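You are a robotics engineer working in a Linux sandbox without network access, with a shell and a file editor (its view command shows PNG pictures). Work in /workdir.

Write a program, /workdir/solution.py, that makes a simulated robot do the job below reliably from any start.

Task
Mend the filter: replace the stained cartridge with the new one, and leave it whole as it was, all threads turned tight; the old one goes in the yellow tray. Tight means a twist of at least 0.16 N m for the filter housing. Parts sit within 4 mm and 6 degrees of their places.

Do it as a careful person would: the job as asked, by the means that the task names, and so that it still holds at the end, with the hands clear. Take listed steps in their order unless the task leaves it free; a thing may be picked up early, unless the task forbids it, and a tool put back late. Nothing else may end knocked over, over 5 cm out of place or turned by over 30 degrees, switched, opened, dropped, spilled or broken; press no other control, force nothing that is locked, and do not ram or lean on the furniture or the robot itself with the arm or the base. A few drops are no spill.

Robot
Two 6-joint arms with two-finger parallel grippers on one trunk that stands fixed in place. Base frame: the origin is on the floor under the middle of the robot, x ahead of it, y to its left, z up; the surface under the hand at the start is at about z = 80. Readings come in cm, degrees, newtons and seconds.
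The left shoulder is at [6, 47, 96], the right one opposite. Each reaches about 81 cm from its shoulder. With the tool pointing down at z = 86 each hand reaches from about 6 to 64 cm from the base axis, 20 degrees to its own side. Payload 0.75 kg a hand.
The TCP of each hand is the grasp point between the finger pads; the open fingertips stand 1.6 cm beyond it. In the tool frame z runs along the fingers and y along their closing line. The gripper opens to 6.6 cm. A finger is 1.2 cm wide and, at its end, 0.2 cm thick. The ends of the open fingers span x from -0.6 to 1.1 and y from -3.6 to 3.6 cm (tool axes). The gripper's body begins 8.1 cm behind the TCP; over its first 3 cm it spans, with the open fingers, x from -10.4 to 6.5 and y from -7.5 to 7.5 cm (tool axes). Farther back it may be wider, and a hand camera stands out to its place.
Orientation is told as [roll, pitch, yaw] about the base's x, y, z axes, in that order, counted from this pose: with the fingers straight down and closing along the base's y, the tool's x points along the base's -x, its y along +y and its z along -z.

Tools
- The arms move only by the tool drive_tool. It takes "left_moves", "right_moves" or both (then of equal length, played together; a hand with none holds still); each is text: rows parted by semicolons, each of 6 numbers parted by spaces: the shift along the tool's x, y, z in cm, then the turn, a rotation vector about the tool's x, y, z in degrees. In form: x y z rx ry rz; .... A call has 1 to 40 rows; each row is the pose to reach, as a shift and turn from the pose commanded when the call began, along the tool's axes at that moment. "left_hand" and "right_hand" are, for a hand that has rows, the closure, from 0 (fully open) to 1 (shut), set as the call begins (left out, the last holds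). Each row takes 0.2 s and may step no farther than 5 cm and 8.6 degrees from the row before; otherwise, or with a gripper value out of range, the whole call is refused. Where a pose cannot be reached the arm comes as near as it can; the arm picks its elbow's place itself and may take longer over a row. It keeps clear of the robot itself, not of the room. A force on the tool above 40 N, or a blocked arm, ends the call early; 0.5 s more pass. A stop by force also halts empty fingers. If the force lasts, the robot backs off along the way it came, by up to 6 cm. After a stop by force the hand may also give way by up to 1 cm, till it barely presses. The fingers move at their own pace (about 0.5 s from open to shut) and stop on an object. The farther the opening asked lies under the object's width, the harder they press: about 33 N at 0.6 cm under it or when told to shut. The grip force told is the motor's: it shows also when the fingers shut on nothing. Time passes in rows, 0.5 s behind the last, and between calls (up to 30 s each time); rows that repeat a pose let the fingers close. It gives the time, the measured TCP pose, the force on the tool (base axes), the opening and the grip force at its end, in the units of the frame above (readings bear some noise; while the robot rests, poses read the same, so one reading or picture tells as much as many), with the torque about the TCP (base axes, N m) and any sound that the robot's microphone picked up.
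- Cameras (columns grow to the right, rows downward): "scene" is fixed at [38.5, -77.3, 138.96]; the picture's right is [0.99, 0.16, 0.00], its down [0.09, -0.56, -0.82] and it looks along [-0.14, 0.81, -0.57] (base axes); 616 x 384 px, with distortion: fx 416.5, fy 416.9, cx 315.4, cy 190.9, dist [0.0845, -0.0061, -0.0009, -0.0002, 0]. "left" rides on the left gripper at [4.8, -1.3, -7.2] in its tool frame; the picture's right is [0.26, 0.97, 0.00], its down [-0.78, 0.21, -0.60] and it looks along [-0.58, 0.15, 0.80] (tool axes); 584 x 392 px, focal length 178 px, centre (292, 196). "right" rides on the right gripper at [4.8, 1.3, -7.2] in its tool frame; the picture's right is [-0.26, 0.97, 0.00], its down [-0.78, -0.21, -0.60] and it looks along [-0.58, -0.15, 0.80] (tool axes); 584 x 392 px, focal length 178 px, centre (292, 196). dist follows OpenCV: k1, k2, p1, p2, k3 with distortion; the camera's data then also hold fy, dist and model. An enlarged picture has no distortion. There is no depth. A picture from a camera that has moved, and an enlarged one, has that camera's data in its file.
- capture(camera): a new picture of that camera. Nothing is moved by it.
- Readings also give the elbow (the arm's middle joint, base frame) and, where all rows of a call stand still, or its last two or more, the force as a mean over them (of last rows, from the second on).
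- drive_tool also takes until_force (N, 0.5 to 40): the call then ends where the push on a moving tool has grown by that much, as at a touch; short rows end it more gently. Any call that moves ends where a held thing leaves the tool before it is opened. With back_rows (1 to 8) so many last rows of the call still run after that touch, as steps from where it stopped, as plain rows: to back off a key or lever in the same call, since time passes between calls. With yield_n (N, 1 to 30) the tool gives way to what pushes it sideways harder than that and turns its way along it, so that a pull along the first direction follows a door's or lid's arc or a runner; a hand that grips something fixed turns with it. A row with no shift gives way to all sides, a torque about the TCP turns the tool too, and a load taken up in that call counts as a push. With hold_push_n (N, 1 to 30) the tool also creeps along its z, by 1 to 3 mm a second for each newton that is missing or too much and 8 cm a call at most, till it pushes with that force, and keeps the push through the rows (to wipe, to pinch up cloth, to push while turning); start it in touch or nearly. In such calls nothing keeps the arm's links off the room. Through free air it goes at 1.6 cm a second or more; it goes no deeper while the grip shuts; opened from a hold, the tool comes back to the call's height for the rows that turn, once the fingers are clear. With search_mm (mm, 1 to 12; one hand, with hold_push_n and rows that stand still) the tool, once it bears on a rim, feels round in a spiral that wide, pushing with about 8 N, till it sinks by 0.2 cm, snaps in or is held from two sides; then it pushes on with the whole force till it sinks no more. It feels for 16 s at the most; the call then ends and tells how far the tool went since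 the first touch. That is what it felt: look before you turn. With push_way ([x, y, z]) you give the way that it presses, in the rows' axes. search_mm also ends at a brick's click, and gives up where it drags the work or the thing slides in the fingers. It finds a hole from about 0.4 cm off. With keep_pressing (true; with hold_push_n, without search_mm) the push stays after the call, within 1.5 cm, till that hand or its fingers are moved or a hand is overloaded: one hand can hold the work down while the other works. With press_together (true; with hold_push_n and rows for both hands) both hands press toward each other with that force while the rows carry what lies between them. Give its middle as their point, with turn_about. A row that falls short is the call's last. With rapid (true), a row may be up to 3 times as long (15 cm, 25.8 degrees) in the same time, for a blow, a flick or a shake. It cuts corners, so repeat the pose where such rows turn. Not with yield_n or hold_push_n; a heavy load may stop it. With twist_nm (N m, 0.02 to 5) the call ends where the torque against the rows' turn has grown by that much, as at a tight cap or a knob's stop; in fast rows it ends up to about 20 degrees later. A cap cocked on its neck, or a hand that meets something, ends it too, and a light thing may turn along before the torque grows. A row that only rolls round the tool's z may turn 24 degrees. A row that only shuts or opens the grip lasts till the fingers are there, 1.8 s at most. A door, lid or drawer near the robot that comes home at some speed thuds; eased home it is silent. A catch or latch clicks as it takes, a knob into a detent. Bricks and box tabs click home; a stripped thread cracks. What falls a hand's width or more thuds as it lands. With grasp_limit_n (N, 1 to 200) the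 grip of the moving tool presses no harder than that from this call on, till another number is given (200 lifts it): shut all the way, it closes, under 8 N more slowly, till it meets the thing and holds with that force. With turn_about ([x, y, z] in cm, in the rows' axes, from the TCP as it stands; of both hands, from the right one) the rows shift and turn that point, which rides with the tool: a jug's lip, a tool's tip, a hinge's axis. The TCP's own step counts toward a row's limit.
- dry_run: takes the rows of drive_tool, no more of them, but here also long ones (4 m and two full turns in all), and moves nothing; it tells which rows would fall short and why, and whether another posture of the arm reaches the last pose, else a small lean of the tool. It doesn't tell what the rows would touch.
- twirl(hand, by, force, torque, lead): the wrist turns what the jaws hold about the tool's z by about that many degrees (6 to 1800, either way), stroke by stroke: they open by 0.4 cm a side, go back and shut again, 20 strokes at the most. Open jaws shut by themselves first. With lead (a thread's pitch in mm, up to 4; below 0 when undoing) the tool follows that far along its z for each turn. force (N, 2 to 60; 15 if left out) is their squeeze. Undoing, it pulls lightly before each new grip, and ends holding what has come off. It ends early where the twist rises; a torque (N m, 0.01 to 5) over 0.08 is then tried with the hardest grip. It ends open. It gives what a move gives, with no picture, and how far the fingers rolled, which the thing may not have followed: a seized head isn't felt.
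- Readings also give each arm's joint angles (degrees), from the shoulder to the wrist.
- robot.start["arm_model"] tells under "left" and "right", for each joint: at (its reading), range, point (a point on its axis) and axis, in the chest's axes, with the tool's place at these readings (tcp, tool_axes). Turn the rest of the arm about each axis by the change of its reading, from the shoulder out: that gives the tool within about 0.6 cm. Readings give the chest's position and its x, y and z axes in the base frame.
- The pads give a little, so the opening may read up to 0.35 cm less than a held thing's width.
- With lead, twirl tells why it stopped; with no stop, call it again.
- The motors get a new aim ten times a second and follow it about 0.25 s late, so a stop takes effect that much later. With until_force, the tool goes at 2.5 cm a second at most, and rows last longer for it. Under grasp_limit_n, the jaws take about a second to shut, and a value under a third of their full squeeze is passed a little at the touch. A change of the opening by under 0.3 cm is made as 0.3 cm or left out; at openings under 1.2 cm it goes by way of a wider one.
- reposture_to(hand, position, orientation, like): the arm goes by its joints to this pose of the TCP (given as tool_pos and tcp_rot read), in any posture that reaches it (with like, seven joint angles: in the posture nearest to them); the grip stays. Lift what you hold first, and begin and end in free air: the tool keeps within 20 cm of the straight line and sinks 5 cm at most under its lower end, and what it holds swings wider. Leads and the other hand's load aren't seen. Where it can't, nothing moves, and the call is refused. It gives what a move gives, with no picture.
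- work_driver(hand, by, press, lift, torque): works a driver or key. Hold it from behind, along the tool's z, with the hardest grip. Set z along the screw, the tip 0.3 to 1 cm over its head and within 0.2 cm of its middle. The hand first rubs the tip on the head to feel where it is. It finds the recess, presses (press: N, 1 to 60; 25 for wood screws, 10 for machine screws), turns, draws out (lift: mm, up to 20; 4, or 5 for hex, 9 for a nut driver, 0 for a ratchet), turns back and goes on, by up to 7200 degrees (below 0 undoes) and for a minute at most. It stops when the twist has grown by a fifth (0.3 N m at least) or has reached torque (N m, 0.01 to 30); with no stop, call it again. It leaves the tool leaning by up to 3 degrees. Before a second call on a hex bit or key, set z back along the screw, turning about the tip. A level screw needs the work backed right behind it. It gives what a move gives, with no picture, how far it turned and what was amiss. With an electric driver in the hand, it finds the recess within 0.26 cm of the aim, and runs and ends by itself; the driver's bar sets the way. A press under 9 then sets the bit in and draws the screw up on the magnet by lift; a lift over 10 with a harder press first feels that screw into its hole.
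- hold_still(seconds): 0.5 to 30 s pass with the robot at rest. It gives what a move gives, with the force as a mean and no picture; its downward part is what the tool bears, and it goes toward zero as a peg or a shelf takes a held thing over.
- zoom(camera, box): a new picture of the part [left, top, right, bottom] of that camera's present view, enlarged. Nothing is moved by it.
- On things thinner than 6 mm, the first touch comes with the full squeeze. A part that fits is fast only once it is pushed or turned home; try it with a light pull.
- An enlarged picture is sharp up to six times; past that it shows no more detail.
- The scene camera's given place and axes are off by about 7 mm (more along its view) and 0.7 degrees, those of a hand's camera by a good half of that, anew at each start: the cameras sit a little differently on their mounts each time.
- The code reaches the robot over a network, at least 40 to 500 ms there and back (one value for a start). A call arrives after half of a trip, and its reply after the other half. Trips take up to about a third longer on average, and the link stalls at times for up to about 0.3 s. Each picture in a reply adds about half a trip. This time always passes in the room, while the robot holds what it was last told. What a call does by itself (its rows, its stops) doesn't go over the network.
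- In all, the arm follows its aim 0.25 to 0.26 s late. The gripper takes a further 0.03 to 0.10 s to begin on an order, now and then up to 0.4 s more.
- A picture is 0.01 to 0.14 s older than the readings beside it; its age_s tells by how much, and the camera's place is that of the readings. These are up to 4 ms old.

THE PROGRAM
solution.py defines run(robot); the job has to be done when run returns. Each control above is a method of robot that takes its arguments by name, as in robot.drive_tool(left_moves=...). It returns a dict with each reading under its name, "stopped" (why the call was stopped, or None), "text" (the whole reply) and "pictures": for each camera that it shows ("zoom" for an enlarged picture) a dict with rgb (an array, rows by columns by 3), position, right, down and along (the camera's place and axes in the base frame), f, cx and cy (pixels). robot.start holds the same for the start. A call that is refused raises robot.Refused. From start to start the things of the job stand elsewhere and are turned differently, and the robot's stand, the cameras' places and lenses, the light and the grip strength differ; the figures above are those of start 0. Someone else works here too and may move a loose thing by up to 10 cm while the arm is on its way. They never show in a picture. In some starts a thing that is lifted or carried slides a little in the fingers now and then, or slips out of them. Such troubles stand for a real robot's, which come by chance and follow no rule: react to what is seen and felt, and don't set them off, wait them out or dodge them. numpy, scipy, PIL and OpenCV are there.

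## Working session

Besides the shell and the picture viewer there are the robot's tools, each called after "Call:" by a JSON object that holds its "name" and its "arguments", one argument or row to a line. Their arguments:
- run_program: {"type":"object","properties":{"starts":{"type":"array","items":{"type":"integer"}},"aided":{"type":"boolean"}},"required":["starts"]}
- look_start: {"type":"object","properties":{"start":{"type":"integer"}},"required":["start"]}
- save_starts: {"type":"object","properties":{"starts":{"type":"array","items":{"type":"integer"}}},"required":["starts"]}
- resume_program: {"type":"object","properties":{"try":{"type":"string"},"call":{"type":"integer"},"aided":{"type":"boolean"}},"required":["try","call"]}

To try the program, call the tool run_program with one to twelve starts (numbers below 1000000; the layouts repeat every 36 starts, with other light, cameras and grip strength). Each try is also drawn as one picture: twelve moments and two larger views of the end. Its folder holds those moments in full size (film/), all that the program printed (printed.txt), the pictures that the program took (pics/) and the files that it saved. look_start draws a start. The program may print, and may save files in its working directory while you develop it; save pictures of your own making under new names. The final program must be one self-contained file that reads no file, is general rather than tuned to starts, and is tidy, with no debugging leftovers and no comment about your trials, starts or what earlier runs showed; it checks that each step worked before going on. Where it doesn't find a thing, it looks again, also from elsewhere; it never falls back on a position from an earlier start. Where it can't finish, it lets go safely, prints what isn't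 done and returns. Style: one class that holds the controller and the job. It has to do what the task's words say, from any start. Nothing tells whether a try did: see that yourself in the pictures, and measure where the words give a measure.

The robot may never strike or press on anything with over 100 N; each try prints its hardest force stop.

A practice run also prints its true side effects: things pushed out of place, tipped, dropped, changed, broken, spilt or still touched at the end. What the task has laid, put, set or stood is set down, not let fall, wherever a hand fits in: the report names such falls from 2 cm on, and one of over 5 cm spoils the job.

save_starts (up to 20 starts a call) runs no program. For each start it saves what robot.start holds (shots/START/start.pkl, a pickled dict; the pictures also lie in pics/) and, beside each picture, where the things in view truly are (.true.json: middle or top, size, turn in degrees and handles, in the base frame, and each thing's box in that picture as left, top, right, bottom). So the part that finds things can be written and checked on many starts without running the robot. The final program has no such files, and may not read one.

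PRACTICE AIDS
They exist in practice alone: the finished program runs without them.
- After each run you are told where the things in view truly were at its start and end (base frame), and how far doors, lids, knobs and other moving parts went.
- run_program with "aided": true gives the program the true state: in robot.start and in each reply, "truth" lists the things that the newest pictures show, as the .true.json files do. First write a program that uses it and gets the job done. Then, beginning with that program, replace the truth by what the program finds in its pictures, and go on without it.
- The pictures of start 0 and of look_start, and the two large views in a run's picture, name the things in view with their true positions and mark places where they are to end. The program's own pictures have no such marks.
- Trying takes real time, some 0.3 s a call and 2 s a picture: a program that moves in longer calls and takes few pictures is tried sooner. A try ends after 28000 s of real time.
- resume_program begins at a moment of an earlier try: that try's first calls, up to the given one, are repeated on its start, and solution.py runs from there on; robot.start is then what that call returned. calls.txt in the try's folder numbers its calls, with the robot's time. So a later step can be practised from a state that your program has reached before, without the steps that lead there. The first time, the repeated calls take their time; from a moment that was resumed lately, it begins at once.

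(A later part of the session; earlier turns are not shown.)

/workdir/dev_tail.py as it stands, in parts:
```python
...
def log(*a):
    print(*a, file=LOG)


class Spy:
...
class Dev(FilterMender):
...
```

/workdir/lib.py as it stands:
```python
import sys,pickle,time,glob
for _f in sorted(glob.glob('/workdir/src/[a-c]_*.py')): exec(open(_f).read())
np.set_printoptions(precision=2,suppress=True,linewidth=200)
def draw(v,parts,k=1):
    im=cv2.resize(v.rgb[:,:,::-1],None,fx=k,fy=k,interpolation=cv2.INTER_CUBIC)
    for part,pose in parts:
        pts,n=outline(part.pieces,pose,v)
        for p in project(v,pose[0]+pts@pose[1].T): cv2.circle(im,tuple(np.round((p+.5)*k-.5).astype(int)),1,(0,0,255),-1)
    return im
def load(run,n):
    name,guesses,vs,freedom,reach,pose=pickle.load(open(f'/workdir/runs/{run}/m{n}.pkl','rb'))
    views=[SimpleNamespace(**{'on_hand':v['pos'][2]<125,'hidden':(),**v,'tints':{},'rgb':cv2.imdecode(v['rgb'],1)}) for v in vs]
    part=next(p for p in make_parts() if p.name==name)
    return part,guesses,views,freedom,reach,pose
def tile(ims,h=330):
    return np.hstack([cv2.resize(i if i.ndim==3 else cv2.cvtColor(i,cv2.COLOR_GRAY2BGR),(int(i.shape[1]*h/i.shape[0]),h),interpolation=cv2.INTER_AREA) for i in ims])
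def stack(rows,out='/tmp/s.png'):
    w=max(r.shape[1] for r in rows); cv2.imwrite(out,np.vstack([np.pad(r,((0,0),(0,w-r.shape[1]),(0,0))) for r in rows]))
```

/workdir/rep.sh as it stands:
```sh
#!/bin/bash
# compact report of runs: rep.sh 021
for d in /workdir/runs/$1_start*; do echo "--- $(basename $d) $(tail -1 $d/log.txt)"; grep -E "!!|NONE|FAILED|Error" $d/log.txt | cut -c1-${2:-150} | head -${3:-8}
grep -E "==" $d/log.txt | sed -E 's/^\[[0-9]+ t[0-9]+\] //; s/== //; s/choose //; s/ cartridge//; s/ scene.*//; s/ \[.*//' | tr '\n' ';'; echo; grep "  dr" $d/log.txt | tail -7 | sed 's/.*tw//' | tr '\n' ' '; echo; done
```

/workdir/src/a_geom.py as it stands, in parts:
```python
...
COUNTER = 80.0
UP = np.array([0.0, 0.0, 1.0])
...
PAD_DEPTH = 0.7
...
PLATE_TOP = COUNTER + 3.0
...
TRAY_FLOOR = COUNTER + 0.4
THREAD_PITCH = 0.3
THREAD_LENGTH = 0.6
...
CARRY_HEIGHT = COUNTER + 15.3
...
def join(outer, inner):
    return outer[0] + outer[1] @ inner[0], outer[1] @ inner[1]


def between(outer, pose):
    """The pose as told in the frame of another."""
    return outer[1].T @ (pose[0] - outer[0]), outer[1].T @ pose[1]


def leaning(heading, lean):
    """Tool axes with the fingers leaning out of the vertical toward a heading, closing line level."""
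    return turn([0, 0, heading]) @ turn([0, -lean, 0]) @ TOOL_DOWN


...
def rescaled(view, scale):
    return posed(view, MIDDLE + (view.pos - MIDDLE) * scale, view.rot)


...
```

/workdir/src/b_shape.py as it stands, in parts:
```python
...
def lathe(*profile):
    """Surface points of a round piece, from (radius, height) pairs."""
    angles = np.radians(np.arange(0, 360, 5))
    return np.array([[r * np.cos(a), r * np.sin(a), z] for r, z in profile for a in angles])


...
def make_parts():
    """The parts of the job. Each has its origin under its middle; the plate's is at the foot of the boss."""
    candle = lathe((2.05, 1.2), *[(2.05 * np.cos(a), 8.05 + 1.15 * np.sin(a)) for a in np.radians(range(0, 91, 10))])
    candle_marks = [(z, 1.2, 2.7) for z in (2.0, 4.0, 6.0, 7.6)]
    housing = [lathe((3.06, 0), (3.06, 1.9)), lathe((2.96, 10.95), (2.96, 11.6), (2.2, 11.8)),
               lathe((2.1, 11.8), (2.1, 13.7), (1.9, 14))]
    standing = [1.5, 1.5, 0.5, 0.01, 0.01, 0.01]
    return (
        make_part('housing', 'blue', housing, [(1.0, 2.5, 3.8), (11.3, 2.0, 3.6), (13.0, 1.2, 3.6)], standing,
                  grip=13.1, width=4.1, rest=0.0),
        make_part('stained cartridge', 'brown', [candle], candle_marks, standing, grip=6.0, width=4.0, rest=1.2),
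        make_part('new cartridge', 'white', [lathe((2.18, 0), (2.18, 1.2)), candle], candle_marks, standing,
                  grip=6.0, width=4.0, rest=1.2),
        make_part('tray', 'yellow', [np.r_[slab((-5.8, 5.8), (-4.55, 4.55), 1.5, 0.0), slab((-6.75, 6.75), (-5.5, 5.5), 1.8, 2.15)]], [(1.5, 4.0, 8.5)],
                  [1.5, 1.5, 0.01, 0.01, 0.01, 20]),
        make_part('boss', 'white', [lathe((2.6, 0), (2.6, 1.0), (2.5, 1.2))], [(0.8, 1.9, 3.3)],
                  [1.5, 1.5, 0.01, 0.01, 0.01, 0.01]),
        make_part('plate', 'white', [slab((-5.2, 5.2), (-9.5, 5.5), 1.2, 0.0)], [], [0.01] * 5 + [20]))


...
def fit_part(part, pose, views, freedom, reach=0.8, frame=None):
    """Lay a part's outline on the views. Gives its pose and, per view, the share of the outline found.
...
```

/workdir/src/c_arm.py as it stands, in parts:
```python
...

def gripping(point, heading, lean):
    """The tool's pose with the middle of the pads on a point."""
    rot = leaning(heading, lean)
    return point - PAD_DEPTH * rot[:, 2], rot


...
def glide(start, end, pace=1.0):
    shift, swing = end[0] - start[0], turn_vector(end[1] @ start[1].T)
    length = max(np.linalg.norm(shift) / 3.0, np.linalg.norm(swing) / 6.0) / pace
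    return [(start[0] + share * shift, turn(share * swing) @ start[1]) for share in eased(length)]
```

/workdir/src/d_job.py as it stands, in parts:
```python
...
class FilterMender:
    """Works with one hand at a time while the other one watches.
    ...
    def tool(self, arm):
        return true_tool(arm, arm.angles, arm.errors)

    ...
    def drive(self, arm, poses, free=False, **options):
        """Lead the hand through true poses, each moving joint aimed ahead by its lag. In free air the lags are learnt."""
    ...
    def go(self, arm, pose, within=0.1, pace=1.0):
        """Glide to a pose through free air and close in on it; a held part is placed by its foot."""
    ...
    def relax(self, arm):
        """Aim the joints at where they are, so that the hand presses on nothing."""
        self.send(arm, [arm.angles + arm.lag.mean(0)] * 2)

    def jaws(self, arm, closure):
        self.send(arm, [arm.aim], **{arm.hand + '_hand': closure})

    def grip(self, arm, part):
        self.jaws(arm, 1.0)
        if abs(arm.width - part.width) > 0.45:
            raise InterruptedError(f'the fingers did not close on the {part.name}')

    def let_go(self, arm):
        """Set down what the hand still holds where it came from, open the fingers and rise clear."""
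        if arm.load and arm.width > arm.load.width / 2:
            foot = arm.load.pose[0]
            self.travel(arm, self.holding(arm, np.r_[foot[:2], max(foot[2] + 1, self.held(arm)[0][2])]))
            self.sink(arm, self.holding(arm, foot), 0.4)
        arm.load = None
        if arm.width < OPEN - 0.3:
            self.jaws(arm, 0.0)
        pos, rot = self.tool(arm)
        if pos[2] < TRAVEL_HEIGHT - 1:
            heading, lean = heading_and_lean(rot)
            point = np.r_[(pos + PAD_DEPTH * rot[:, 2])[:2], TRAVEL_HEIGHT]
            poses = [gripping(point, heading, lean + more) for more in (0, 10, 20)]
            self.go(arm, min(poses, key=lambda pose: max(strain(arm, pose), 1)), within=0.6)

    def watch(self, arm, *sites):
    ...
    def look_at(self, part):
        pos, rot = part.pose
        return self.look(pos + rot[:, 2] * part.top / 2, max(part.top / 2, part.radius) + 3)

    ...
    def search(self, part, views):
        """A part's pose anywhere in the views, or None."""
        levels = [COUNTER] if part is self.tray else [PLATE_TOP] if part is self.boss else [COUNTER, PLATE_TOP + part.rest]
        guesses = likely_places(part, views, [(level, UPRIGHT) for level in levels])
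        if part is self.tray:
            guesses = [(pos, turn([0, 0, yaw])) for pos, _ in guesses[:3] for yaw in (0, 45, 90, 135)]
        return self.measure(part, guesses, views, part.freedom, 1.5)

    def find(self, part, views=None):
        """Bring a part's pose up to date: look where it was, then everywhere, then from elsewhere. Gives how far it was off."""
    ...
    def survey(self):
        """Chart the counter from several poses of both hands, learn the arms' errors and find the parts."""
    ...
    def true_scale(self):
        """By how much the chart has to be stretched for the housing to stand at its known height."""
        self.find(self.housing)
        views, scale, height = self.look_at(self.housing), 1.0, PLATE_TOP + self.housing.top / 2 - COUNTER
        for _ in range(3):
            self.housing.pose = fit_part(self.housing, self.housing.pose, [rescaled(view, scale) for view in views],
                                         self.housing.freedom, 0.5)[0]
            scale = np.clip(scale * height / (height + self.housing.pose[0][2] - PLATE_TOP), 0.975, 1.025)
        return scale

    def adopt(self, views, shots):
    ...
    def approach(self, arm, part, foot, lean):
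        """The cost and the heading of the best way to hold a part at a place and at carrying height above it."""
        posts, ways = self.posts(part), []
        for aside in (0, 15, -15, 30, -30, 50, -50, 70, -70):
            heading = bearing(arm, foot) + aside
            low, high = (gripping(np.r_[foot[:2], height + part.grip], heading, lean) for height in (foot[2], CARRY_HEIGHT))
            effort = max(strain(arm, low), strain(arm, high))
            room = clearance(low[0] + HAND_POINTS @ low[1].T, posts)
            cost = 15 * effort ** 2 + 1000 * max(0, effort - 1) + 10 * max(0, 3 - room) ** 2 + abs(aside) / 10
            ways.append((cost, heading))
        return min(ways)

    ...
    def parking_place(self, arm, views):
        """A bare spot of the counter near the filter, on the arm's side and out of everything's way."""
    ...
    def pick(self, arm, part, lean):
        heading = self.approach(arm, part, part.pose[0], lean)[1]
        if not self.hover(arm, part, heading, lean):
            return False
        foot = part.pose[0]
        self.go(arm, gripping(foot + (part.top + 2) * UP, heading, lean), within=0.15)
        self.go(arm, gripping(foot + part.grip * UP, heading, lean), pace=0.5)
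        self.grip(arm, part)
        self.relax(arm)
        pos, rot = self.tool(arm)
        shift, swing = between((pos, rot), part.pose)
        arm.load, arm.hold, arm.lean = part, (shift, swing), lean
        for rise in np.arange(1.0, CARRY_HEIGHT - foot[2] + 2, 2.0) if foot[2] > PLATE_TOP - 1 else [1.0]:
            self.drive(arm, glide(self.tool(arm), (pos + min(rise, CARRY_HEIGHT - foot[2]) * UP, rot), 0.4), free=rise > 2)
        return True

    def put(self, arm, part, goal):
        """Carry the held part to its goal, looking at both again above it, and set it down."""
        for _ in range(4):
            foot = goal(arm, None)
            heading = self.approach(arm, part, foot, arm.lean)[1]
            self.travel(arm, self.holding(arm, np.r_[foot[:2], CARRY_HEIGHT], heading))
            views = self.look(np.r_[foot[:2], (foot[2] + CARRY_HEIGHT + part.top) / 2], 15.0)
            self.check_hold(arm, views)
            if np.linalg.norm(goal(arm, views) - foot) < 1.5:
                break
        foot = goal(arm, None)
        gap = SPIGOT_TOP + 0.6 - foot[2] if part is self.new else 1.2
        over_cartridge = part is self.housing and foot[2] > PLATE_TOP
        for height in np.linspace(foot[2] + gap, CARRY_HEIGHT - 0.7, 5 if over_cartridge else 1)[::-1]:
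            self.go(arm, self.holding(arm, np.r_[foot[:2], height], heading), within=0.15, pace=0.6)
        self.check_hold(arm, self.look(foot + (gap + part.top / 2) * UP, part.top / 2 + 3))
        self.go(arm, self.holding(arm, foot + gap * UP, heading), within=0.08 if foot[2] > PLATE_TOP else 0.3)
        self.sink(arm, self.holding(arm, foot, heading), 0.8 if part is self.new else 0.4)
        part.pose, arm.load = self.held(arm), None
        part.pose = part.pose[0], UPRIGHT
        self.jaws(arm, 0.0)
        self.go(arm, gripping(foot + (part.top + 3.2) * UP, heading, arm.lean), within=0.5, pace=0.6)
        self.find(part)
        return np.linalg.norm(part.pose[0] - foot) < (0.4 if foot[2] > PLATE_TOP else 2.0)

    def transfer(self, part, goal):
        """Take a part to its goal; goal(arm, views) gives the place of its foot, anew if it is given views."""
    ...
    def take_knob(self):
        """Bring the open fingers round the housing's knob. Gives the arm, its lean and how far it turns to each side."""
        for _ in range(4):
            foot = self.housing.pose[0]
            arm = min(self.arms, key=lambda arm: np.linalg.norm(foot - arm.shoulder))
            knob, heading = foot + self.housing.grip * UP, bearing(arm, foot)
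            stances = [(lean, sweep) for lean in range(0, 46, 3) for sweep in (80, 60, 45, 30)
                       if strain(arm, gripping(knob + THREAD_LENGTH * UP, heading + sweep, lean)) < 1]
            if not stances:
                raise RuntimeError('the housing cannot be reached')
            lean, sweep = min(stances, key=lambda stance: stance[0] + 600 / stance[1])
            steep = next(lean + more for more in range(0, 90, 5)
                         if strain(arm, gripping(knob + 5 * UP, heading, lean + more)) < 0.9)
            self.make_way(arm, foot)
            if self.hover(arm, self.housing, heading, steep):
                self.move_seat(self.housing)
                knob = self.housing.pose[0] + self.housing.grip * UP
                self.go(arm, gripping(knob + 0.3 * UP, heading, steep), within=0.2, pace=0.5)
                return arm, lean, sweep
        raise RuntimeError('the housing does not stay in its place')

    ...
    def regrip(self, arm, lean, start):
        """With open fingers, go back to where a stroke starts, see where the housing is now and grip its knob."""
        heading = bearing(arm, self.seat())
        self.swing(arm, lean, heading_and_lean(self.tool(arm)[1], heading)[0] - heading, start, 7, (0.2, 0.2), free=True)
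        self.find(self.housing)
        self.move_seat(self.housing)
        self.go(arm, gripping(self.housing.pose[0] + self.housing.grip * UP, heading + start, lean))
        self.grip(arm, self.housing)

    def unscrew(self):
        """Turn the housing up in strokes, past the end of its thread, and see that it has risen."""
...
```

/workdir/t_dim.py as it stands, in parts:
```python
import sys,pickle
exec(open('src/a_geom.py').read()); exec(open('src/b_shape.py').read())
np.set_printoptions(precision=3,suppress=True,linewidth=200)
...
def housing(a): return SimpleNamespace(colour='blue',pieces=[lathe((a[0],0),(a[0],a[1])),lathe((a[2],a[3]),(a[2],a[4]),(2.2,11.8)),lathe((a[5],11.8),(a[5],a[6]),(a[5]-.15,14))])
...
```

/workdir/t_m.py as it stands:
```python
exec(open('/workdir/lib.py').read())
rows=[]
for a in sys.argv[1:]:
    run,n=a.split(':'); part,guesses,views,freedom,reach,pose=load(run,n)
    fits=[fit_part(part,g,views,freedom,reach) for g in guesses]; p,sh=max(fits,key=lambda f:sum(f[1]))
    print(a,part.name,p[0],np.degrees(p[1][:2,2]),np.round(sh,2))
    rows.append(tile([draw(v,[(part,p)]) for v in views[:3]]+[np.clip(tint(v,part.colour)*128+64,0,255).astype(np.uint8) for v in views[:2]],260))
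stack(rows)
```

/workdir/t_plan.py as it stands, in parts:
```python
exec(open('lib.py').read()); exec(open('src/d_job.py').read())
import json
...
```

View /tmp/s.png

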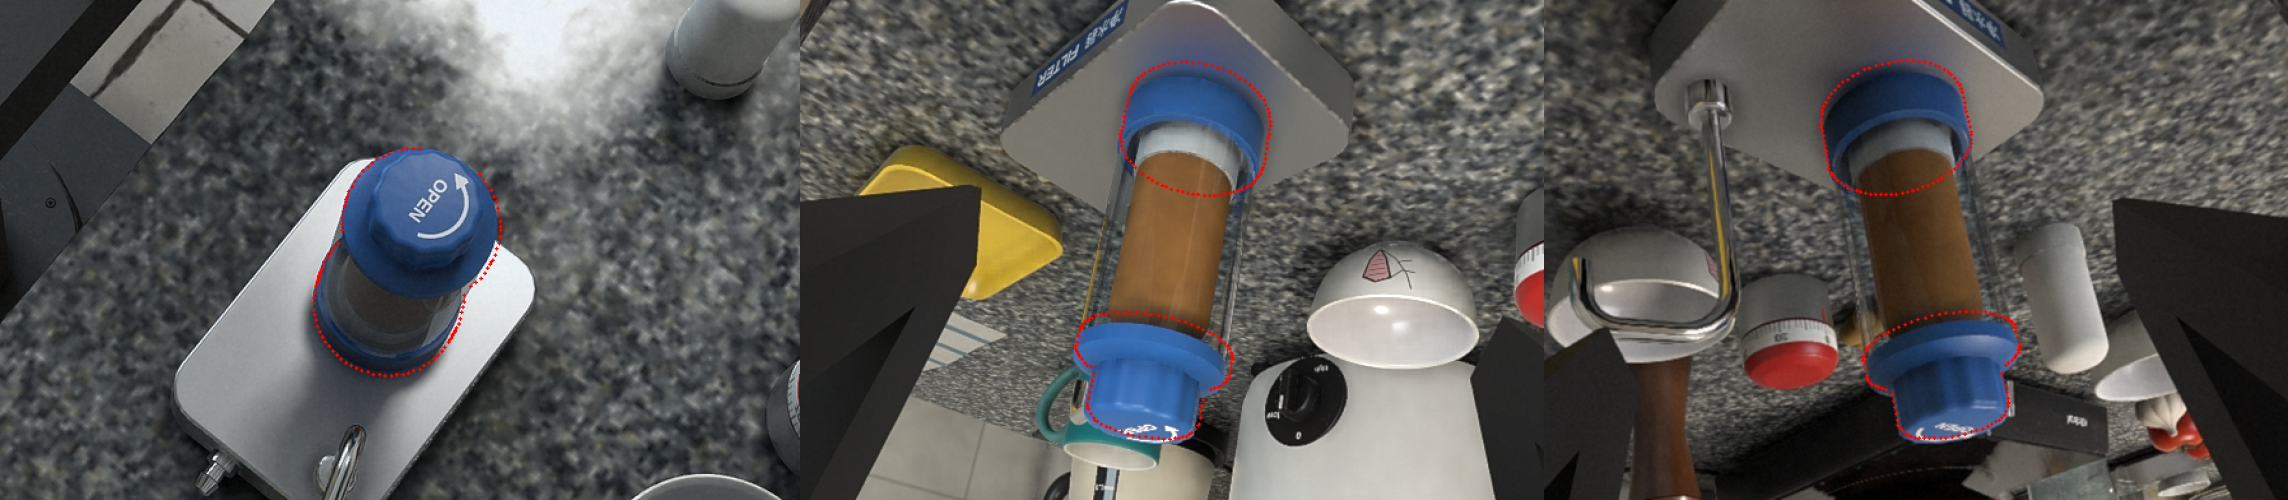

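```bash
cd /workdir && grep -B9 -A12 "STOP 268" runs/021_start8/log.txt | grep -v " fix" | cut -c1-165; echo; grep -B22 -A3 "STOP 411" runs/021_start1/log.txt | grep -v " fix" | cut -c1-165; echo;  grep -B6 -A3 "STOP" runs/021_start3/log.txt | grep -v " fix" | cut -c1-165
```

```text
[254 t521]   go l [ 36.08  28.61 101.  ] [-31.  20.] n 1 err [-0.13  0.15  0.65] 0.98 F [-0.8, -0.3, -0.1]
[256 t525]   go l [36.08 28.61 97.96] [-31.  20.] n 2 err [-0.07 -0.03  0.19] 0.21 F [-0.2, -0.5, -1.0]
[259 t525] m28 housing OK [36.28 28.49 80.09] ax [-0.  0.] [0.99 0.91 1.  ] T [36.3, 28.3] z80.0 yaw-1.0 tilt0
[260 t529]   go l [36.08 28.62 96.75] [-31.  20.] n 1 err [0.03 0.06 0.13] 0.24 F [-0.1, -0.8, -1.2]
[263 t534]   go l [36.08 28.62 93.85] [-31.  20.] n 3 err [-0.01 -0.02 -0.05] 0.30 F [0.4, -0.8, -1.1]
[264 t536]   jaws 1.0 4.1 24.1 moved [ 0.09 -0.04  0.17] F [0.8, -0.3, -0.5] T [-0.03, -0.03, 0.04]
[266 t540]     dr l [36.13 28.58 94.97] err [ 0.07 -0.03  0.26] [-0.32 -0.63 -0.09] F [1.3, -1.0, -0.9] T [-0.05, -0.03, 0.01] w 4.1 tw -0.02
[267 t543]   go l [ 36.2   28.55 109.18] [-31.  21.] n 1 err [-0.09  0.17  0.45] 0.91 F [-1.0, 0.9, -1.2]
  !! STOP 268 stopped in row 9 (left hand): the held thing left the tool; the commanded pose is now the measured one
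  !! 268 heard: thud
[269 t548]   jaws 0.0 6.56 0.1 moved [-0.06  0.08 -0.04] F [-1.1, 0.6, -1.4] T [-0.01, -0.02, 0.0]
[272 t548] m29 housing NONE [36.23 28.14 80.06] ax [-0.  0.] [0.03 0.  ] T [39.0, 18.6] z80.0 yaw-7.0 tilt0
[275 t548] m30 housing OK [38.97 18.76 80.1 ] ax [-0.  0.] [0.81 1.   0.79] T [39.0, 18.6] z80.0 yaw-7.0 tilt0
[275 t548] == choose housing left 20 [41.49  5.43 83.6 ]
[276 t556]   go l [ 38.79  18.91 101.  ] [-41.  20.] n 1 err [ 0.03 -0.12  0.96] 1.68 F [-1.6, 1.4, -0.3]
[280 t563]   go l [38.79 18.91 97.95] [-41.  20.] n 4 err [ 0.08 -0.11  0.22] 0.59 F [0.3, -0.8, -0.9]
[283 t563] m31 housing OK [38.94 18.71 80.13] ax [-0.  0.] [1.   0.8  0.92] T [39.0, 18.6] z80.0 yaw-7.0 tilt0

[363 t541]   go r [ 35.47  -5.51 103.59] [54. 10.] n 1 err [-0.05 -0.    0.12] 0.19 F [0.0, 0.5, -0.7]
[364 t543]   go r [ 35.47  -5.51 101.14] [54. 10.] n 1 err [-0.06 -0.01  0.09] 0.07 F [1.1, 0.7, -1.1]
[365 t545]   go r [35.47 -5.51 98.69] [54. 10.] n 1 err [-0.06 -0.   -0.04] 0.16 F [1.5, 1.8, -0.6]
[368 t545] m42 housing OK [35.43 -5.45 84.76] ax [ 0.16 -0.37] [0.4  0.74 0.8 ] T [36.0, -5.3] z84.5 yaw-12.0 tilt0
[369 t548]   go r [35.44 -5.48 98.63] [54. 10.] n 1 err [-0.    0.01 -0.09] 0.20 F [0.8, 0.0, -2.4]
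[370 t549]     dr r [35.44 -5.48 98.19] err [0.01 0.04 0.02] [ 0.08 -0.08  0.15] F [0.9, 3.7, -0.3] T [-0.07, 0.02, -0.01] w 4.06 tw 0.00
[371 t550]     dr r [35.44 -5.48 97.84] err [-0.06  0.36 -0.03] [ 0.83 -0.43  0.43] F [2.8, 5.0, -5.1] T [0.01, -0.24, 0.07] w 4.06 tw -0.09
[372 t552]     dr r [35.44 -5.48 97.49] err [-0.05  0.4   0.3 ] [ 0.91 -0.49  0.43] F [1.3, 4.5, 0.9] T [-0.04, -0.28, -0.01] w 4.06 tw -0.02
[373 t553]     dr r [35.44 -5.48 97.14] err [-0.04  0.4   0.64] [ 1.06 -0.62  0.42] F [2.5, 4.0, 5.8] T [-0.28, -0.07, 0.05] w 4.06 tw -0.09
[375 t555]   jaws 0.0 6.56 0.1 moved [0. 0. 0.] F [0.0, 0.7, 0.1] T [-0.01, -0.02, -0.02]
[376 t557]   go r [ 35.39  -5.49 101.49] [54. 10.] n 1 err [-0.09 -0.06  0.13] 0.29 F [-1.6, -0.7, -0.9]
[379 t557] m43 housing OK [35.44 -4.99 83.98] ax [ 0. -0.] [0.37 0.75 0.8 ] T [36.0, -4.8] z83.6 yaw-13.0 tilt0
[379 t557] == choose housing right 10 [35.46 -5.39 83.6 ]
[380 t560]   go r [ 35.38  -5.09 101.87] [55. 10.] n 1 err [-0.04  0.04  0.22] 0.36 F [-0.2, -0.2, -0.1]
[383 t560] m44 housing OK [35.45 -4.98 84.  ] ax [ 0. -0.] [0.36 0.74 0.84] T [36.0, -4.8] z83.6 yaw-13.0 tilt0
[385 t564]   go r [ 35.38  -5.08 100.68] [55. 10.] n 2 err [ 0.08 -0.04  0.03] 0.19 F [-0.1, -1.2, -0.7]
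[387 t567]   go r [35.38 -5.08 97.78] [55. 10.] n 2 err [ 0.02 -0.06 -0.05] 0.22 F [-0.9, -0.9, -0.6]
[388 t568]   jaws 1.0 4.06 33.2 moved [-0.05  0.05  0.01] F [0.7, 0.0, 0.2] T [-0.01, -0.01, 0.06]
[390 t571]     dr r [35.34 -5.09 98.75] err [-0.2  -0.14 -0.9 ] [-0.64  0.64  0.05] F [1.0, 0.7, -10.0] T [-0.01, 0.22, 0.02] w 4.06 tw -0.00
  !! STOP 411 stopped in row 3 (right hand): the arm was blocked; the commanded pose is now the measured one
  !! STOP 412 stopped in row 4 (right hand): the arm was blocked; the commanded pose is now the measured one
  !! STOP 413 stopped in row 4 (right hand): the arm was blocked; the commanded pose is now the measured one
cpu 39.196564347 calls 413 clock 606.4

[373 t603] m43 housing OK [36.34 10.27 84.01] ax [0. 0.] [0.43 0.99 0.74] T [36.4, 10.1] z83.6 yaw-7.0 tilt0
[375 t607]   go l [ 36.34  10.27 100.71] [-50.  -0.] n 2 err [-0.03  0.05  0.17] 0.09 F [-0.3, 0.5, -0.1]
[376 t610]   go l [36.34 10.27 97.81] [-50.  -0.] n 1 err [0.01 0.05 0.12] 0.08 F [-0.5, 0.4, -0.7]
[377 t611]   jaws 1.0 4.0 22.9 moved [ 0.12 -0.04  0.01] F [1.4, -1.9, -0.3] T [-0.01, 0.03, 0.0]
[379 t614]     dr l [36.48 10.27 98.95] err [-0.07  0.04 -0.  ] [ 0.08  0.06 -0.1 ] F [-0.8, 0.1, -1.4] T [-0.01, 0.01, -0.01] w 4.0 tw 0.01
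  !! STOP 380 stopped in row 6 (left hand): the held thing left the tool; the commanded pose is now the measured one
[381 t617]   jaws 0.0 6.58 0.1 moved [ 0.02 -0.02 -0.01] F [0.9, -2.2, 0.4] T [0.04, 0.03, 0.0]
[384 t617] m44 housing OK [36.34 10.32 84.03] ax [0. 0.] [0.39 1.   0.72] T [36.4, 10.1] z83.6 yaw-4.0 tilt0
--
[390 t627]   go l [ 36.34  10.32 101.93] [-50.  -0.] n 6 err [-0.03  0.02  0.41] 0.36 F [-0.5, 1.3, -1.2]
[393 t627] m45 housing OK [36.33 10.3  84.03] ax [0. 0.] [0.46 0.87 0.73] T [36.4, 10.1] z83.6 yaw-4.0 tilt0
[395 t631]   go l [ 36.33  10.3  100.73] [-50.  -0.] n 2 err [0.   0.02 0.  ] 0.18 F [2.3, -2.2, 0.0]
[400 t639]   go l [36.33 10.3  97.83] [-50.  -0.] n 5 err [-0.01 -0.01  0.17] 0.18 F [0.3, 0.2, -1.3]
[401 t640]   jaws 1.0 4.01 23.3 moved [ 0.09 -0.03 -0.02] F [3.0, -2.2, -0.3] T [0.21, -0.02, -0.01]
  !! STOP 403 stopped in row 5 (left hand): the held thing left the tool; the commanded pose is now the measured one
[404 t645]   jaws 0.0 6.6 0.1 moved [-0.02  0.03 -0.  ] F [-0.5, 0.4, -0.4] T [-0.04, 0.0, 0.0]
[405 t646]   go l [ 36.43  10.34 101.7 ] [-50.   1.] n 1 err [-0.04 -0.09 -0.06] 0.20 F [0.5, -1.2, -0.7]
```

```bash
cd /workdir && cat > t_slide.py <<'E'
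exec(open('/workdir/lib.py').read())
import re,os
for run in sorted(glob.glob('runs/02[01]_start*'))+['runs/018_start2']:
    out=[]; f=0
    for l in open(f'{run}/log.txt'):
        m=re.search(r'jaws 1.0 (\S+) (\S+)',l)
        if m: f=m[2]
        if 'left the tool' in l: out.append('OUT')
        m=re.search(r' m(\d+) ',l)
        if not m: continue
        name,guesses,vs,freedom,reach,pose=pickle.load(open(f'{run}/m{m[1]}.pkl','rb'))
        if len(guesses)==3 and freedom[3]>1 and pose: out.append('%s%+.1f'%(name[0],pose[0][2]-guesses[0][0][2]))
    print(os.path.basename(run),f,' '.join(out))
E
python3 t_slide.py; ls runs/021_start8/film; sed -n 264,270p runs/021_start8/calls.txt
```

```text
020_start0 33.2 h+0.1 h-0.0 s+0.5 s+0.0 n-0.0 n-0.0 h+0.1 h-0.0
020_start18 30.8 h+0.1 h-0.1 s-0.1 s-0.4 n+0.0 n+0.1 h-0.0 h+0.1
020_start4 25.6 h+0.1 h-0.0 s-0.0 s+0.4 n+0.0 n-0.1 OUT h+0.0 h-0.0
020_start5 0 
021_start1 33.2 h+0.0 h-0.1 s+0.1 s+0.0 n-0.1 n+0.0 h-0.1 h+0.0 h-0.0 h-0.1 h-0.1 h+0.1
021_start10 32.8 h+0.0 h-0.1 s+0.0 s+0.0 n+0.1 n-0.1 h+0.0 h-0.0
021_start3 23.1 h-0.1 h+0.0 s-2.5 s-0.4 n-0.2 n+0.0 h-0.2 h+0.0 h-0.1 h-0.0 h-0.2 h+0.1 OUT OUT h-0.1 h+0.1
021_start5 32.6 h-0.1 h-0.0 s+0.0 s+0.0 n+0.0 n-0.0 h+0.0 h+0.0
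021_start6 21.7 h-0.2 h-0.0 s-0.0 s-0.1 n+0.0 n-0.0 h-0.0 h+0.0 h-0.2 h+0.0 h-0.2 h+0.0 h-0.2 h+0.0 h-0.2 h+0.1 h-0.2 h+0.0
021_start7 33.2 h-0.0 h-0.1 s+0.2 s+0.0 n+0.1 n+0.0 h+0.0 h-0.0
021_start8 24.3 h-0.0 h-0.0 s-0.1 s-0.1 n+0.0 n+0.0 OUT h+0.1 h+0.0
021_start9 23.2 h-0.2 h-0.0 s-0.1 s+0.0 n-0.0 n+0.0 h-0.1 h+0.1
018_start2 33.2 h-0.1 h-0.4 s-0.0 s+0.0 n-0.0 n-0.0 h-0.0 h+0.0
00_0s.png
01_27s.png
02_74s.png
03_102s.png
04_154s.png
05_196s.png
06_280s.png
07_347s.png
08_486s.png
09_600s.png
10_792s.png
11_868s.png
264 536.4 s drive_tool
265 537.7 s drive_tool
266 539.8 s drive_tool
267 543.1 s drive_tool
268 546.3 s drive_tool
269 547.8 s drive_tool
270 548.3 s zoom
```

```bash
cd /workdir
python3 - <<'E'
s=open('src/d_job.py').read()
def rep(a,b,n=1):
    global s
    assert s.count(a)>=1,a
    s=s.replace(a,b)
rep('''        views, scale, height = self.look_at(self.housing), 1.0, PLATE_TOP + self.housing.top / 2 - COUNTER
        for _ in range(3):
            self.housing.pose = fit_part(self.housing, self.housing.pose, [rescaled(view, scale) for view in views],
                                         self.housing.freedom, 0.5)[0]
            scale = np.clip(scale * height / (height + self.housing.pose[0][2] - PLATE_TOP), 0.975, 1.025)
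        return scale
''','''        views, scale = self.look_at(self.housing), 1.0
        height = np.mean([arm.camera.pos[2] for arm in self.arms]) - COUNTER + 5
        for _ in range(5):
            self.housing.pose = fit_part(self.housing, self.housing.pose, [rescaled(view, scale) for view in views],
                                         self.housing.freedom, 0.5)[0]
            scale = np.clip(scale + (PLATE_TOP - self.housing.pose[0][2]) / height, 0.95, 1.05)
        return scale
''')
# knob height separate from carrying grip
s=s.replace("self.housing.grip * UP","KNOB * UP")
rep("self.grip(arm, self.housing)","self.grip(arm, KNOB_WIDTH)")
rep('''    def grip(self, arm, part):
        self.jaws(arm, 1.0)
        if abs(arm.width - part.width) > 0.45:
            raise InterruptedError(f'the fingers did not close on the {part.name}')
''','''    def grip(self, arm, width):
        self.jaws(arm, 1.0)
        if abs(arm.width - width) > 0.5:
            raise InterruptedError(f'the {arm.hand} fingers did not close on their part')
''')
rep("self.grip(arm, part)","self.grip(arm, part.width)")
rep("low, high = (gripping(np.r_[foot[:2], height + part.grip], heading, lean) for height in (foot[2], CARRY_HEIGHT))",
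    "low, high = (gripping(np.r_[foot[:2], height + part.grip], heading, lean, part.depth)\n                         for height in (foot[2], CARRY_HEIGHT))")
a=s.index("        foot = part.pose[0]\n        self.go(arm, gripping(foot + (part.top + 2)"); b=s.index("    def put(self")
s=s[:a]+'''        foot = part.pose[0]
        pos, rot = gripping(foot + part.grip * UP, heading, lean, part.depth)
        tips = (pos + 1.6 * rot[:, 2])[2] - foot[2]
        self.go(arm, (pos + (part.shoulder + 1 - tips) * UP, rot), pace=0.6)
        self.go(arm, (pos, rot), within=0.15, pace=0.3)
        self.grip(arm, part.width)
        self.relax(arm)
        pos, rot = self.tool(arm)
        arm.load, arm.hold, arm.lean = part, between((pos, rot), part.pose), lean
        self.drive(arm, glide((pos, rot), (pos + UP, rot), 0.4))
        if part is self.housing and self.tool(arm)[0][2] < pos[2] + 0.3:
            raise InterruptedError('the housing is still on its thread')
        for rise in np.arange(3.0, CARRY_HEIGHT - foot[2] + 2, 2.0) if foot[2] > PLATE_TOP - 1 else []:
            self.drive(arm, glide(self.tool(arm), (pos + min(rise, CARRY_HEIGHT - foot[2]) * UP, rot), 0.4), free=True)
        return True

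'''+s[b:]
rep('''        self.go(arm, gripping(foot + (part.top + 3.2) * UP, heading, arm.lean), within=0.5, pace=0.6)
        self.find(part)
        return np.linalg.norm(part.pose[0] - foot) < (0.4 if foot[2] > PLATE_TOP else 2.0)
''','''        pos, rot = self.tool(arm)
        self.go(arm, (pos + (part.shoulder + 1 + foot[2] - (pos + 1.6 * rot[:, 2])[2]) * UP, rot), within=0.5, pace=0.3)
        self.go(arm, gripping(foot + (part.top + 3.2) * UP, heading, arm.lean), within=0.5)
        self.find(part)
        off = part.pose[0] - foot
        return np.linalg.norm(off[:2]) < 2.0 and abs(off[2]) < (0.35 if foot[2] > PLATE_TOP else 1.0)
''')
rep("arm.width > arm.load.width / 2","arm.width > 2")
open('src/d_job.py','w').write(s)
s=open('src/c_arm.py').read()
rep('''def gripping(point, heading, lean):
    """The tool's pose with the middle of the pads on a point."""
    rot = leaning(heading, lean)
    return point - PAD_DEPTH * rot[:, 2], rot''','''def gripping(point, heading, lean, depth=PAD_DEPTH):
    """The tool's pose with a point between the fingers, by depth beyond the TCP."""
    rot = leaning(heading, lean)
    return point - depth * rot[:, 2], rot''')
open('src/c_arm.py','w').write(s)
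s=open('src/a_geom.py').read()
rep("THREAD_PITCH = 0.3","KNOB = 13.1\nKNOB_WIDTH = 4.1\nTHREAD_PITCH = 0.3")
open('src/a_geom.py','w').write(s)
s=open('src/b_shape.py').read()
rep("grip=13.1, width=4.1, rest=0.0)","grip=10.6, depth=-0.9, shoulder=11.8, width=5.75, rest=0.0)")
rep("standing, grip=6.0, width=4.0, rest=1.2),","standing, **candle_sizes),")
rep("standing,\n                  grip=6.0, width=4.0, rest=1.2),","standing, **candle_sizes),")
rep("    housing = [lathe(","    candle_sizes = dict(grip=5.4, depth=PAD_DEPTH, shoulder=9.2, width=4.0, rest=1.2)\n    housing = [lathe(")
open('src/b_shape.py','w').write(s)
E
cat > x_stress.py <<'E'

def run(robot):
    job = Dev(Spy(robot))
    try:
        job.survey(); job.unscrew()
        job.new, job.old = job.old, job.new   # the old one is what the housing goes back over
        job.new.pose, keep = job.new.pose, job.old.pose
        job.transfer(job.housing, lambda arm, views: FilterMender.parking_place(SimpleNamespace(**{**vars(job), 'new': job.old, 'seat': job.seat}), arm, None))
        spot = job.housing.pose[0].copy()
        for k in range(8):
            job.transfer(job.housing, lambda arm, views: np.r_[spot[:2] + [0.0, 3.0 * (k % 2)], 80])
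    except Exception:
        log(traceback.format_exc()); print(traceback.format_exc()[-300:])
    log('cpu', time.process_time(), 'calls', job.robot.n, 'clock', job.robot.last['clock'])
E
./build.sh dev x_stress.py
```

```text
1276 solution.py
```

Call:
{"name": "run_program", "arguments": {
  "starts": [3,8,4],
  "aided": true
}}

```text
start 3: the program ran to its end; ended at 643 s after 408 calls; force stops 0; side effects: none; picture: runs/022_start3/film.png
truly, at the start (base frame, cm): cartridge middle [38.3, 29.8, 84.6], turned -128.0 degrees; filter housing middle [36.5, 10.0, 90.0], turned -90.0 degrees; stained cartridge middle [36.5, 10.0, 88.8], turned -90.0 degrees; scrap top [35.0, -12.5, 80.4], turned -88.0 degrees; yellow tray middle [35.0, -12.5, 81.1], turned -88.0 degrees; water filter base middle [36.5, 6.2, 87.0], turned -90.0 degrees; dial middle [55.0, 19.0, 84.8], turned to 0.0 degrees (shut 0.0, open 355.0); small rice bowl middle [43.2, 49.0, 82.8], turned -100.0 degrees; ginger root middle [53.5, 27.0, 81.1], turned -10.0 degrees; pepper mill's head middle [65.0, 15.0, 94.7], turned to 0.0 degrees (shut 0.0, open 360.0); induction plate heat dial middle [56.4, 44.0, 83.7], turned to 210.0 degrees (shut 210.0, open 0.0); kitchen timer middle [55.0, 19.0, 81.7], turned -100.0 degrees; mug middle [54.0, -21.0, 84.7], turned -120.0 degrees; rice cooker heat dial middle [59.3, -3.8, 85.2], turned to 210.0 degrees (shut 210.0, open 0.0); small sauce bowl middle [54.5, 8.0, 82.5], turned -120.0 degrees; pepper mill middle [65.0, 15.0, 86.1], turned -90.0 degrees
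truly, at the end (base frame, cm): cartridge middle [38.3, 29.8, 84.6], turned -128.0 degrees; filter housing middle [46.4, 22.8, 87.0], turned 20.0 degrees; stained cartridge middle [36.5, 10.0, 88.8], turned -90.0 degrees; scrap top [35.0, -12.5, 80.4], turned -88.0 degrees; dial middle [55.0, 19.0, 84.8], turned to 0.0 degrees (shut 0.0, open 355.0); kitchen timer middle [55.0, 19.0, 81.7], turned -100.0 degrees; ginger root middle [53.5, 27.0, 81.1], turned -10.0 degrees; water filter base middle [36.5, 6.2, 87.0], turned -90.0 degrees; pepper mill's head middle [65.0, 15.0, 94.7], turned to 0.0 degrees (shut 0.0, open 360.0); small sauce bowl middle [54.5, 8.0, 82.5], turned -120.0 degrees; pepper mill middle [65.0, 15.0, 86.1], turned -90.0 degrees; yellow tray middle [35.0, -12.5, 81.1], turned -88.0 degrees; induction plate heat dial middle [56.4, 44.0, 83.7], turned to 210.0 degrees (shut 210.0, open 0.0); rice cooker heat dial middle [59.3, -3.8, 85.2], turned to 210.0 degrees (shut 210.0, open 0.0); small rice bowl middle [43.2, 49.0, 82.8], turned -100.0 degrees; mug middle [54.0, -21.0, 84.7], turned -120.0 degrees
truly, parts that move: dial turns from 0 (shut) to 355 (open) degrees: 0 at the start, 0 to 0 on the way, 0 at the end; pepper mill's head turns from 0 (shut) to 360 (open) degrees: 0 at the start, 0 to 0 on the way, 0 at the end; induction plate heat dial turns from 210 (shut) to 0 (open) degrees: 210 at the start, 210 to 210 on the way, 210 at the end; rice cooker heat dial turns from 210 (shut) to 0 (open) degrees: 210 at the start, 210 to 210 on the way, 210 at the end; kettle lid turns from 0 (shut) to 82 (open) degrees: -0 at the start, -0 to -0 on the way, -0 at the end; kettle switch turns from 0 (shut) to 14 (open) degrees: 0 at the start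, 0 to 0 on the way, 0 at the end

start 8: the program ran to its end; ended at 798 s after 428 calls; force stops 0; side effects: none; picture: runs/022_start8/film.png
truly, at the start (base frame, cm): cartridge middle [37.0, 15.5, 84.6], turned 83.0 degrees; filter housing middle [41.5, 5.0, 90.0], turned -90.0 degrees; stained cartridge middle [41.5, 5.0, 88.8], turned -90.0 degrees; scrap top [40.0, -17.5, 80.4], turned -88.0 degrees; water filter base middle [41.5, 1.2, 87.0], turned -90.0 degrees; yellow tray middle [40.0, -17.5, 81.1], turned -88.0 degrees; dial middle [60.0, 14.0, 84.8], turned to 0.0 degrees (shut 0.0, open 355.0); kitchen timer middle [60.0, 14.0, 81.7], turned -100.0 degrees; ginger root middle [58.5, 22.0, 81.1], turned -10.0 degrees; small sauce bowl middle [59.5, 3.0, 82.5], turned -120.0 degrees; pepper mill's head middle [70.0, 10.0, 94.7], turned to 0.0 degrees (shut 0.0, open 360.0); small rice bowl middle [48.2, 44.0, 82.8], turned -100.0 degrees; pepper mill middle [70.0, 10.0, 86.1], turned -90.0 degrees; induction plate heat dial middle [61.4, 39.0, 83.7], turned to 210.0 degrees (shut 210.0, open 0.0); rice cooker heat dial middle [64.3, -8.8, 85.2], turned to 210.0 degrees (shut 210.0, open 0.0); mug middle [59.0, -26.0, 84.7], turned -120.0 degrees
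truly, at the end (base frame, cm): cartridge middle [37.0, 15.5, 84.6], turned 83.0 degrees; filter housing middle [36.1, 31.6, 87.0], turned 0.0 degrees; stained cartridge middle [41.5, 5.0, 88.8], turned -90.0 degrees; scrap top [40.0, -17.5, 80.4], turned -88.0 degrees; small rice bowl middle [48.2, 44.0, 82.8], turned -100.0 degrees; water filter base middle [41.5, 1.2, 87.0], turned -90.0 degrees; induction plate heat dial middle [61.4, 39.0, 83.7], turned to 210.0 degrees (shut 210.0, open 0.0); ginger root middle [58.5, 22.0, 81.1], turned -10.0 degrees; dial middle [60.0, 14.0, 84.8], turned to 0.0 degrees (shut 0.0, open 355.0); kitchen timer middle [60.0, 14.0, 81.7], turned -100.0 degrees; yellow tray middle [40.0, -17.5, 81.1], turned -88.0 degrees; small sauce bowl middle [59.5, 3.0, 82.5], turned -120.0 degrees; pepper mill's head middle [70.0, 10.0, 94.7], turned to 0.0 degrees (shut 0.0, open 360.0); pepper mill middle [70.0, 10.0, 86.1], turned -90.0 degrees
truly, parts that move: dial turns from 0 (shut) to 355 (open) degrees: 0 at the start, 0 to 0 on the way, 0 at the end; pepper mill's head turns from 0 (shut) to 360 (open) degrees: 0 at the start, 0 to 0 on the way, 0 at the end; induction plate heat dial turns from 210 (shut) to 0 (open) degrees: 210 at the start, 210 to 210 on the way, 210 at the end; rice cooker heat dial turns from 210 (shut) to 0 (open) degrees: 210 at the start, 210 to 210 on the way, 210 at the end; kettle switch turns from 0 (shut) to 14 (open) degrees: 0 at the start, 0 to 0 on the way, 0 at the end; kettle lid turns from 0 (shut) to 82 (open) degrees: -0 at the start, -0 to -0 on the way, -0 at the end

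start 4: the program ran to its end; ended at 631 s after 432 calls; force stops 0; side effects: none; picture: runs/022_start4/film.png
truly, at the start (base frame, cm): cartridge middle [41.1, 7.5, 84.6], turned -52.0 degrees; filter housing middle [36.5, -5.0, 90.0], turned -90.0 degrees; stained cartridge middle [36.5, -5.0, 88.8], turned -90.0 degrees; scrap top [35.0, -27.5, 80.4], turned -88.0 degrees; water filter base middle [36.5, -8.8, 87.0], turned -90.0 degrees; yellow tray middle [35.0, -27.5, 81.1], turned -88.0 degrees; dial middle [55.0, 4.0, 84.8], turned to 0.0 degrees (shut 0.0, open 355.0); ginger root middle [53.5, 12.0, 81.1], turned -10.0 degrees; kitchen timer middle [55.0, 4.0, 81.7], turned -100.0 degrees; small rice bowl middle [43.2, 34.0, 82.8], turned -100.0 degrees; small sauce bowl middle [54.5, -7.0, 82.5], turned -120.0 degrees; pepper mill's head middle [65.0, 0.0, 94.7], turned to 0.0 degrees (shut 0.0, open 360.0); mug middle [54.0, -36.0, 84.7], turned -120.0 degrees; rice cooker heat dial middle [59.3, -18.8, 85.2], turned to 210.0 degrees (shut 210.0, open 0.0); induction plate heat dial middle [56.4, 29.0, 83.7], turned to 210.0 degrees (shut 210.0, open 0.0); pepper mill middle [65.0, 0.0, 86.1], turned -90.0 degrees
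truly, at the end (base frame, cm): cartridge middle [41.1, 7.5, 84.6], turned -52.0 degrees; filter housing middle [48.0, -21.5, 87.0], turned -128.0 degrees; stained cartridge middle [36.4, -5.0, 88.8], turned -90.0 degrees; scrap top [35.0, -27.5, 80.4], turned -88.0 degrees; rice cooker heat dial middle [59.3, -18.8, 85.2], turned to 210.0 degrees (shut 210.0, open 0.0); water filter base middle [36.5, -8.8, 87.0], turned -90.0 degrees; mug middle [54.0, -36.0, 84.7], turned -120.0 degrees; small sauce bowl middle [54.5, -7.0, 82.5], turned -120.0 degrees; yellow tray middle [35.0, -27.5, 81.1], turned -88.0 degrees; rice cooker lid middle [72.3, -20.2, 101.5], turned -96.0 degrees; dial middle [55.0, 4.0, 84.8], turned to 0.0 degrees (shut 0.0, open 355.0); rice cooker middle [72.3, -20.2, 89.5], turned -96.0 degrees; pepper mill's head middle [65.0, 0.0, 94.7], turned to 0.0 degrees (shut 0.0, open 360.0); kitchen timer middle [55.0, 4.0, 81.7], turned -100.0 degrees; pepper mill middle [65.0, 0.0, 86.1], turned -90.0 degrees; ginger root middle [53.5, 12.0, 81.1], turned -10.0 degrees
truly, parts that move: dial turns from 0 (shut) to 355 (open) degrees: 0 at the start, 0 to 0 on the way, 0 at the end; pepper mill's head turns from 0 (shut) to 360 (open) degrees: 0 at the start, 0 to 0 on the way, 0 at the end; rice cooker heat dial turns from 210 (shut) to 0 (open) degrees: 210 at the start, 210 to 210 on the way, 210 at the end; induction plate heat dial turns from 210 (shut) to 0 (open) degrees: 210 at the start, 210 to 210 on the way, 210 at the end; kettle lid turns from 0 (shut) to 82 (open) degrees: -0 at the start, -0 to -0 on the way, -0 at the end; kettle switch turns from 0 (shut) to 14 (open) degrees: 0 at the start, 0 to 0 on the way, 0 at the end
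```

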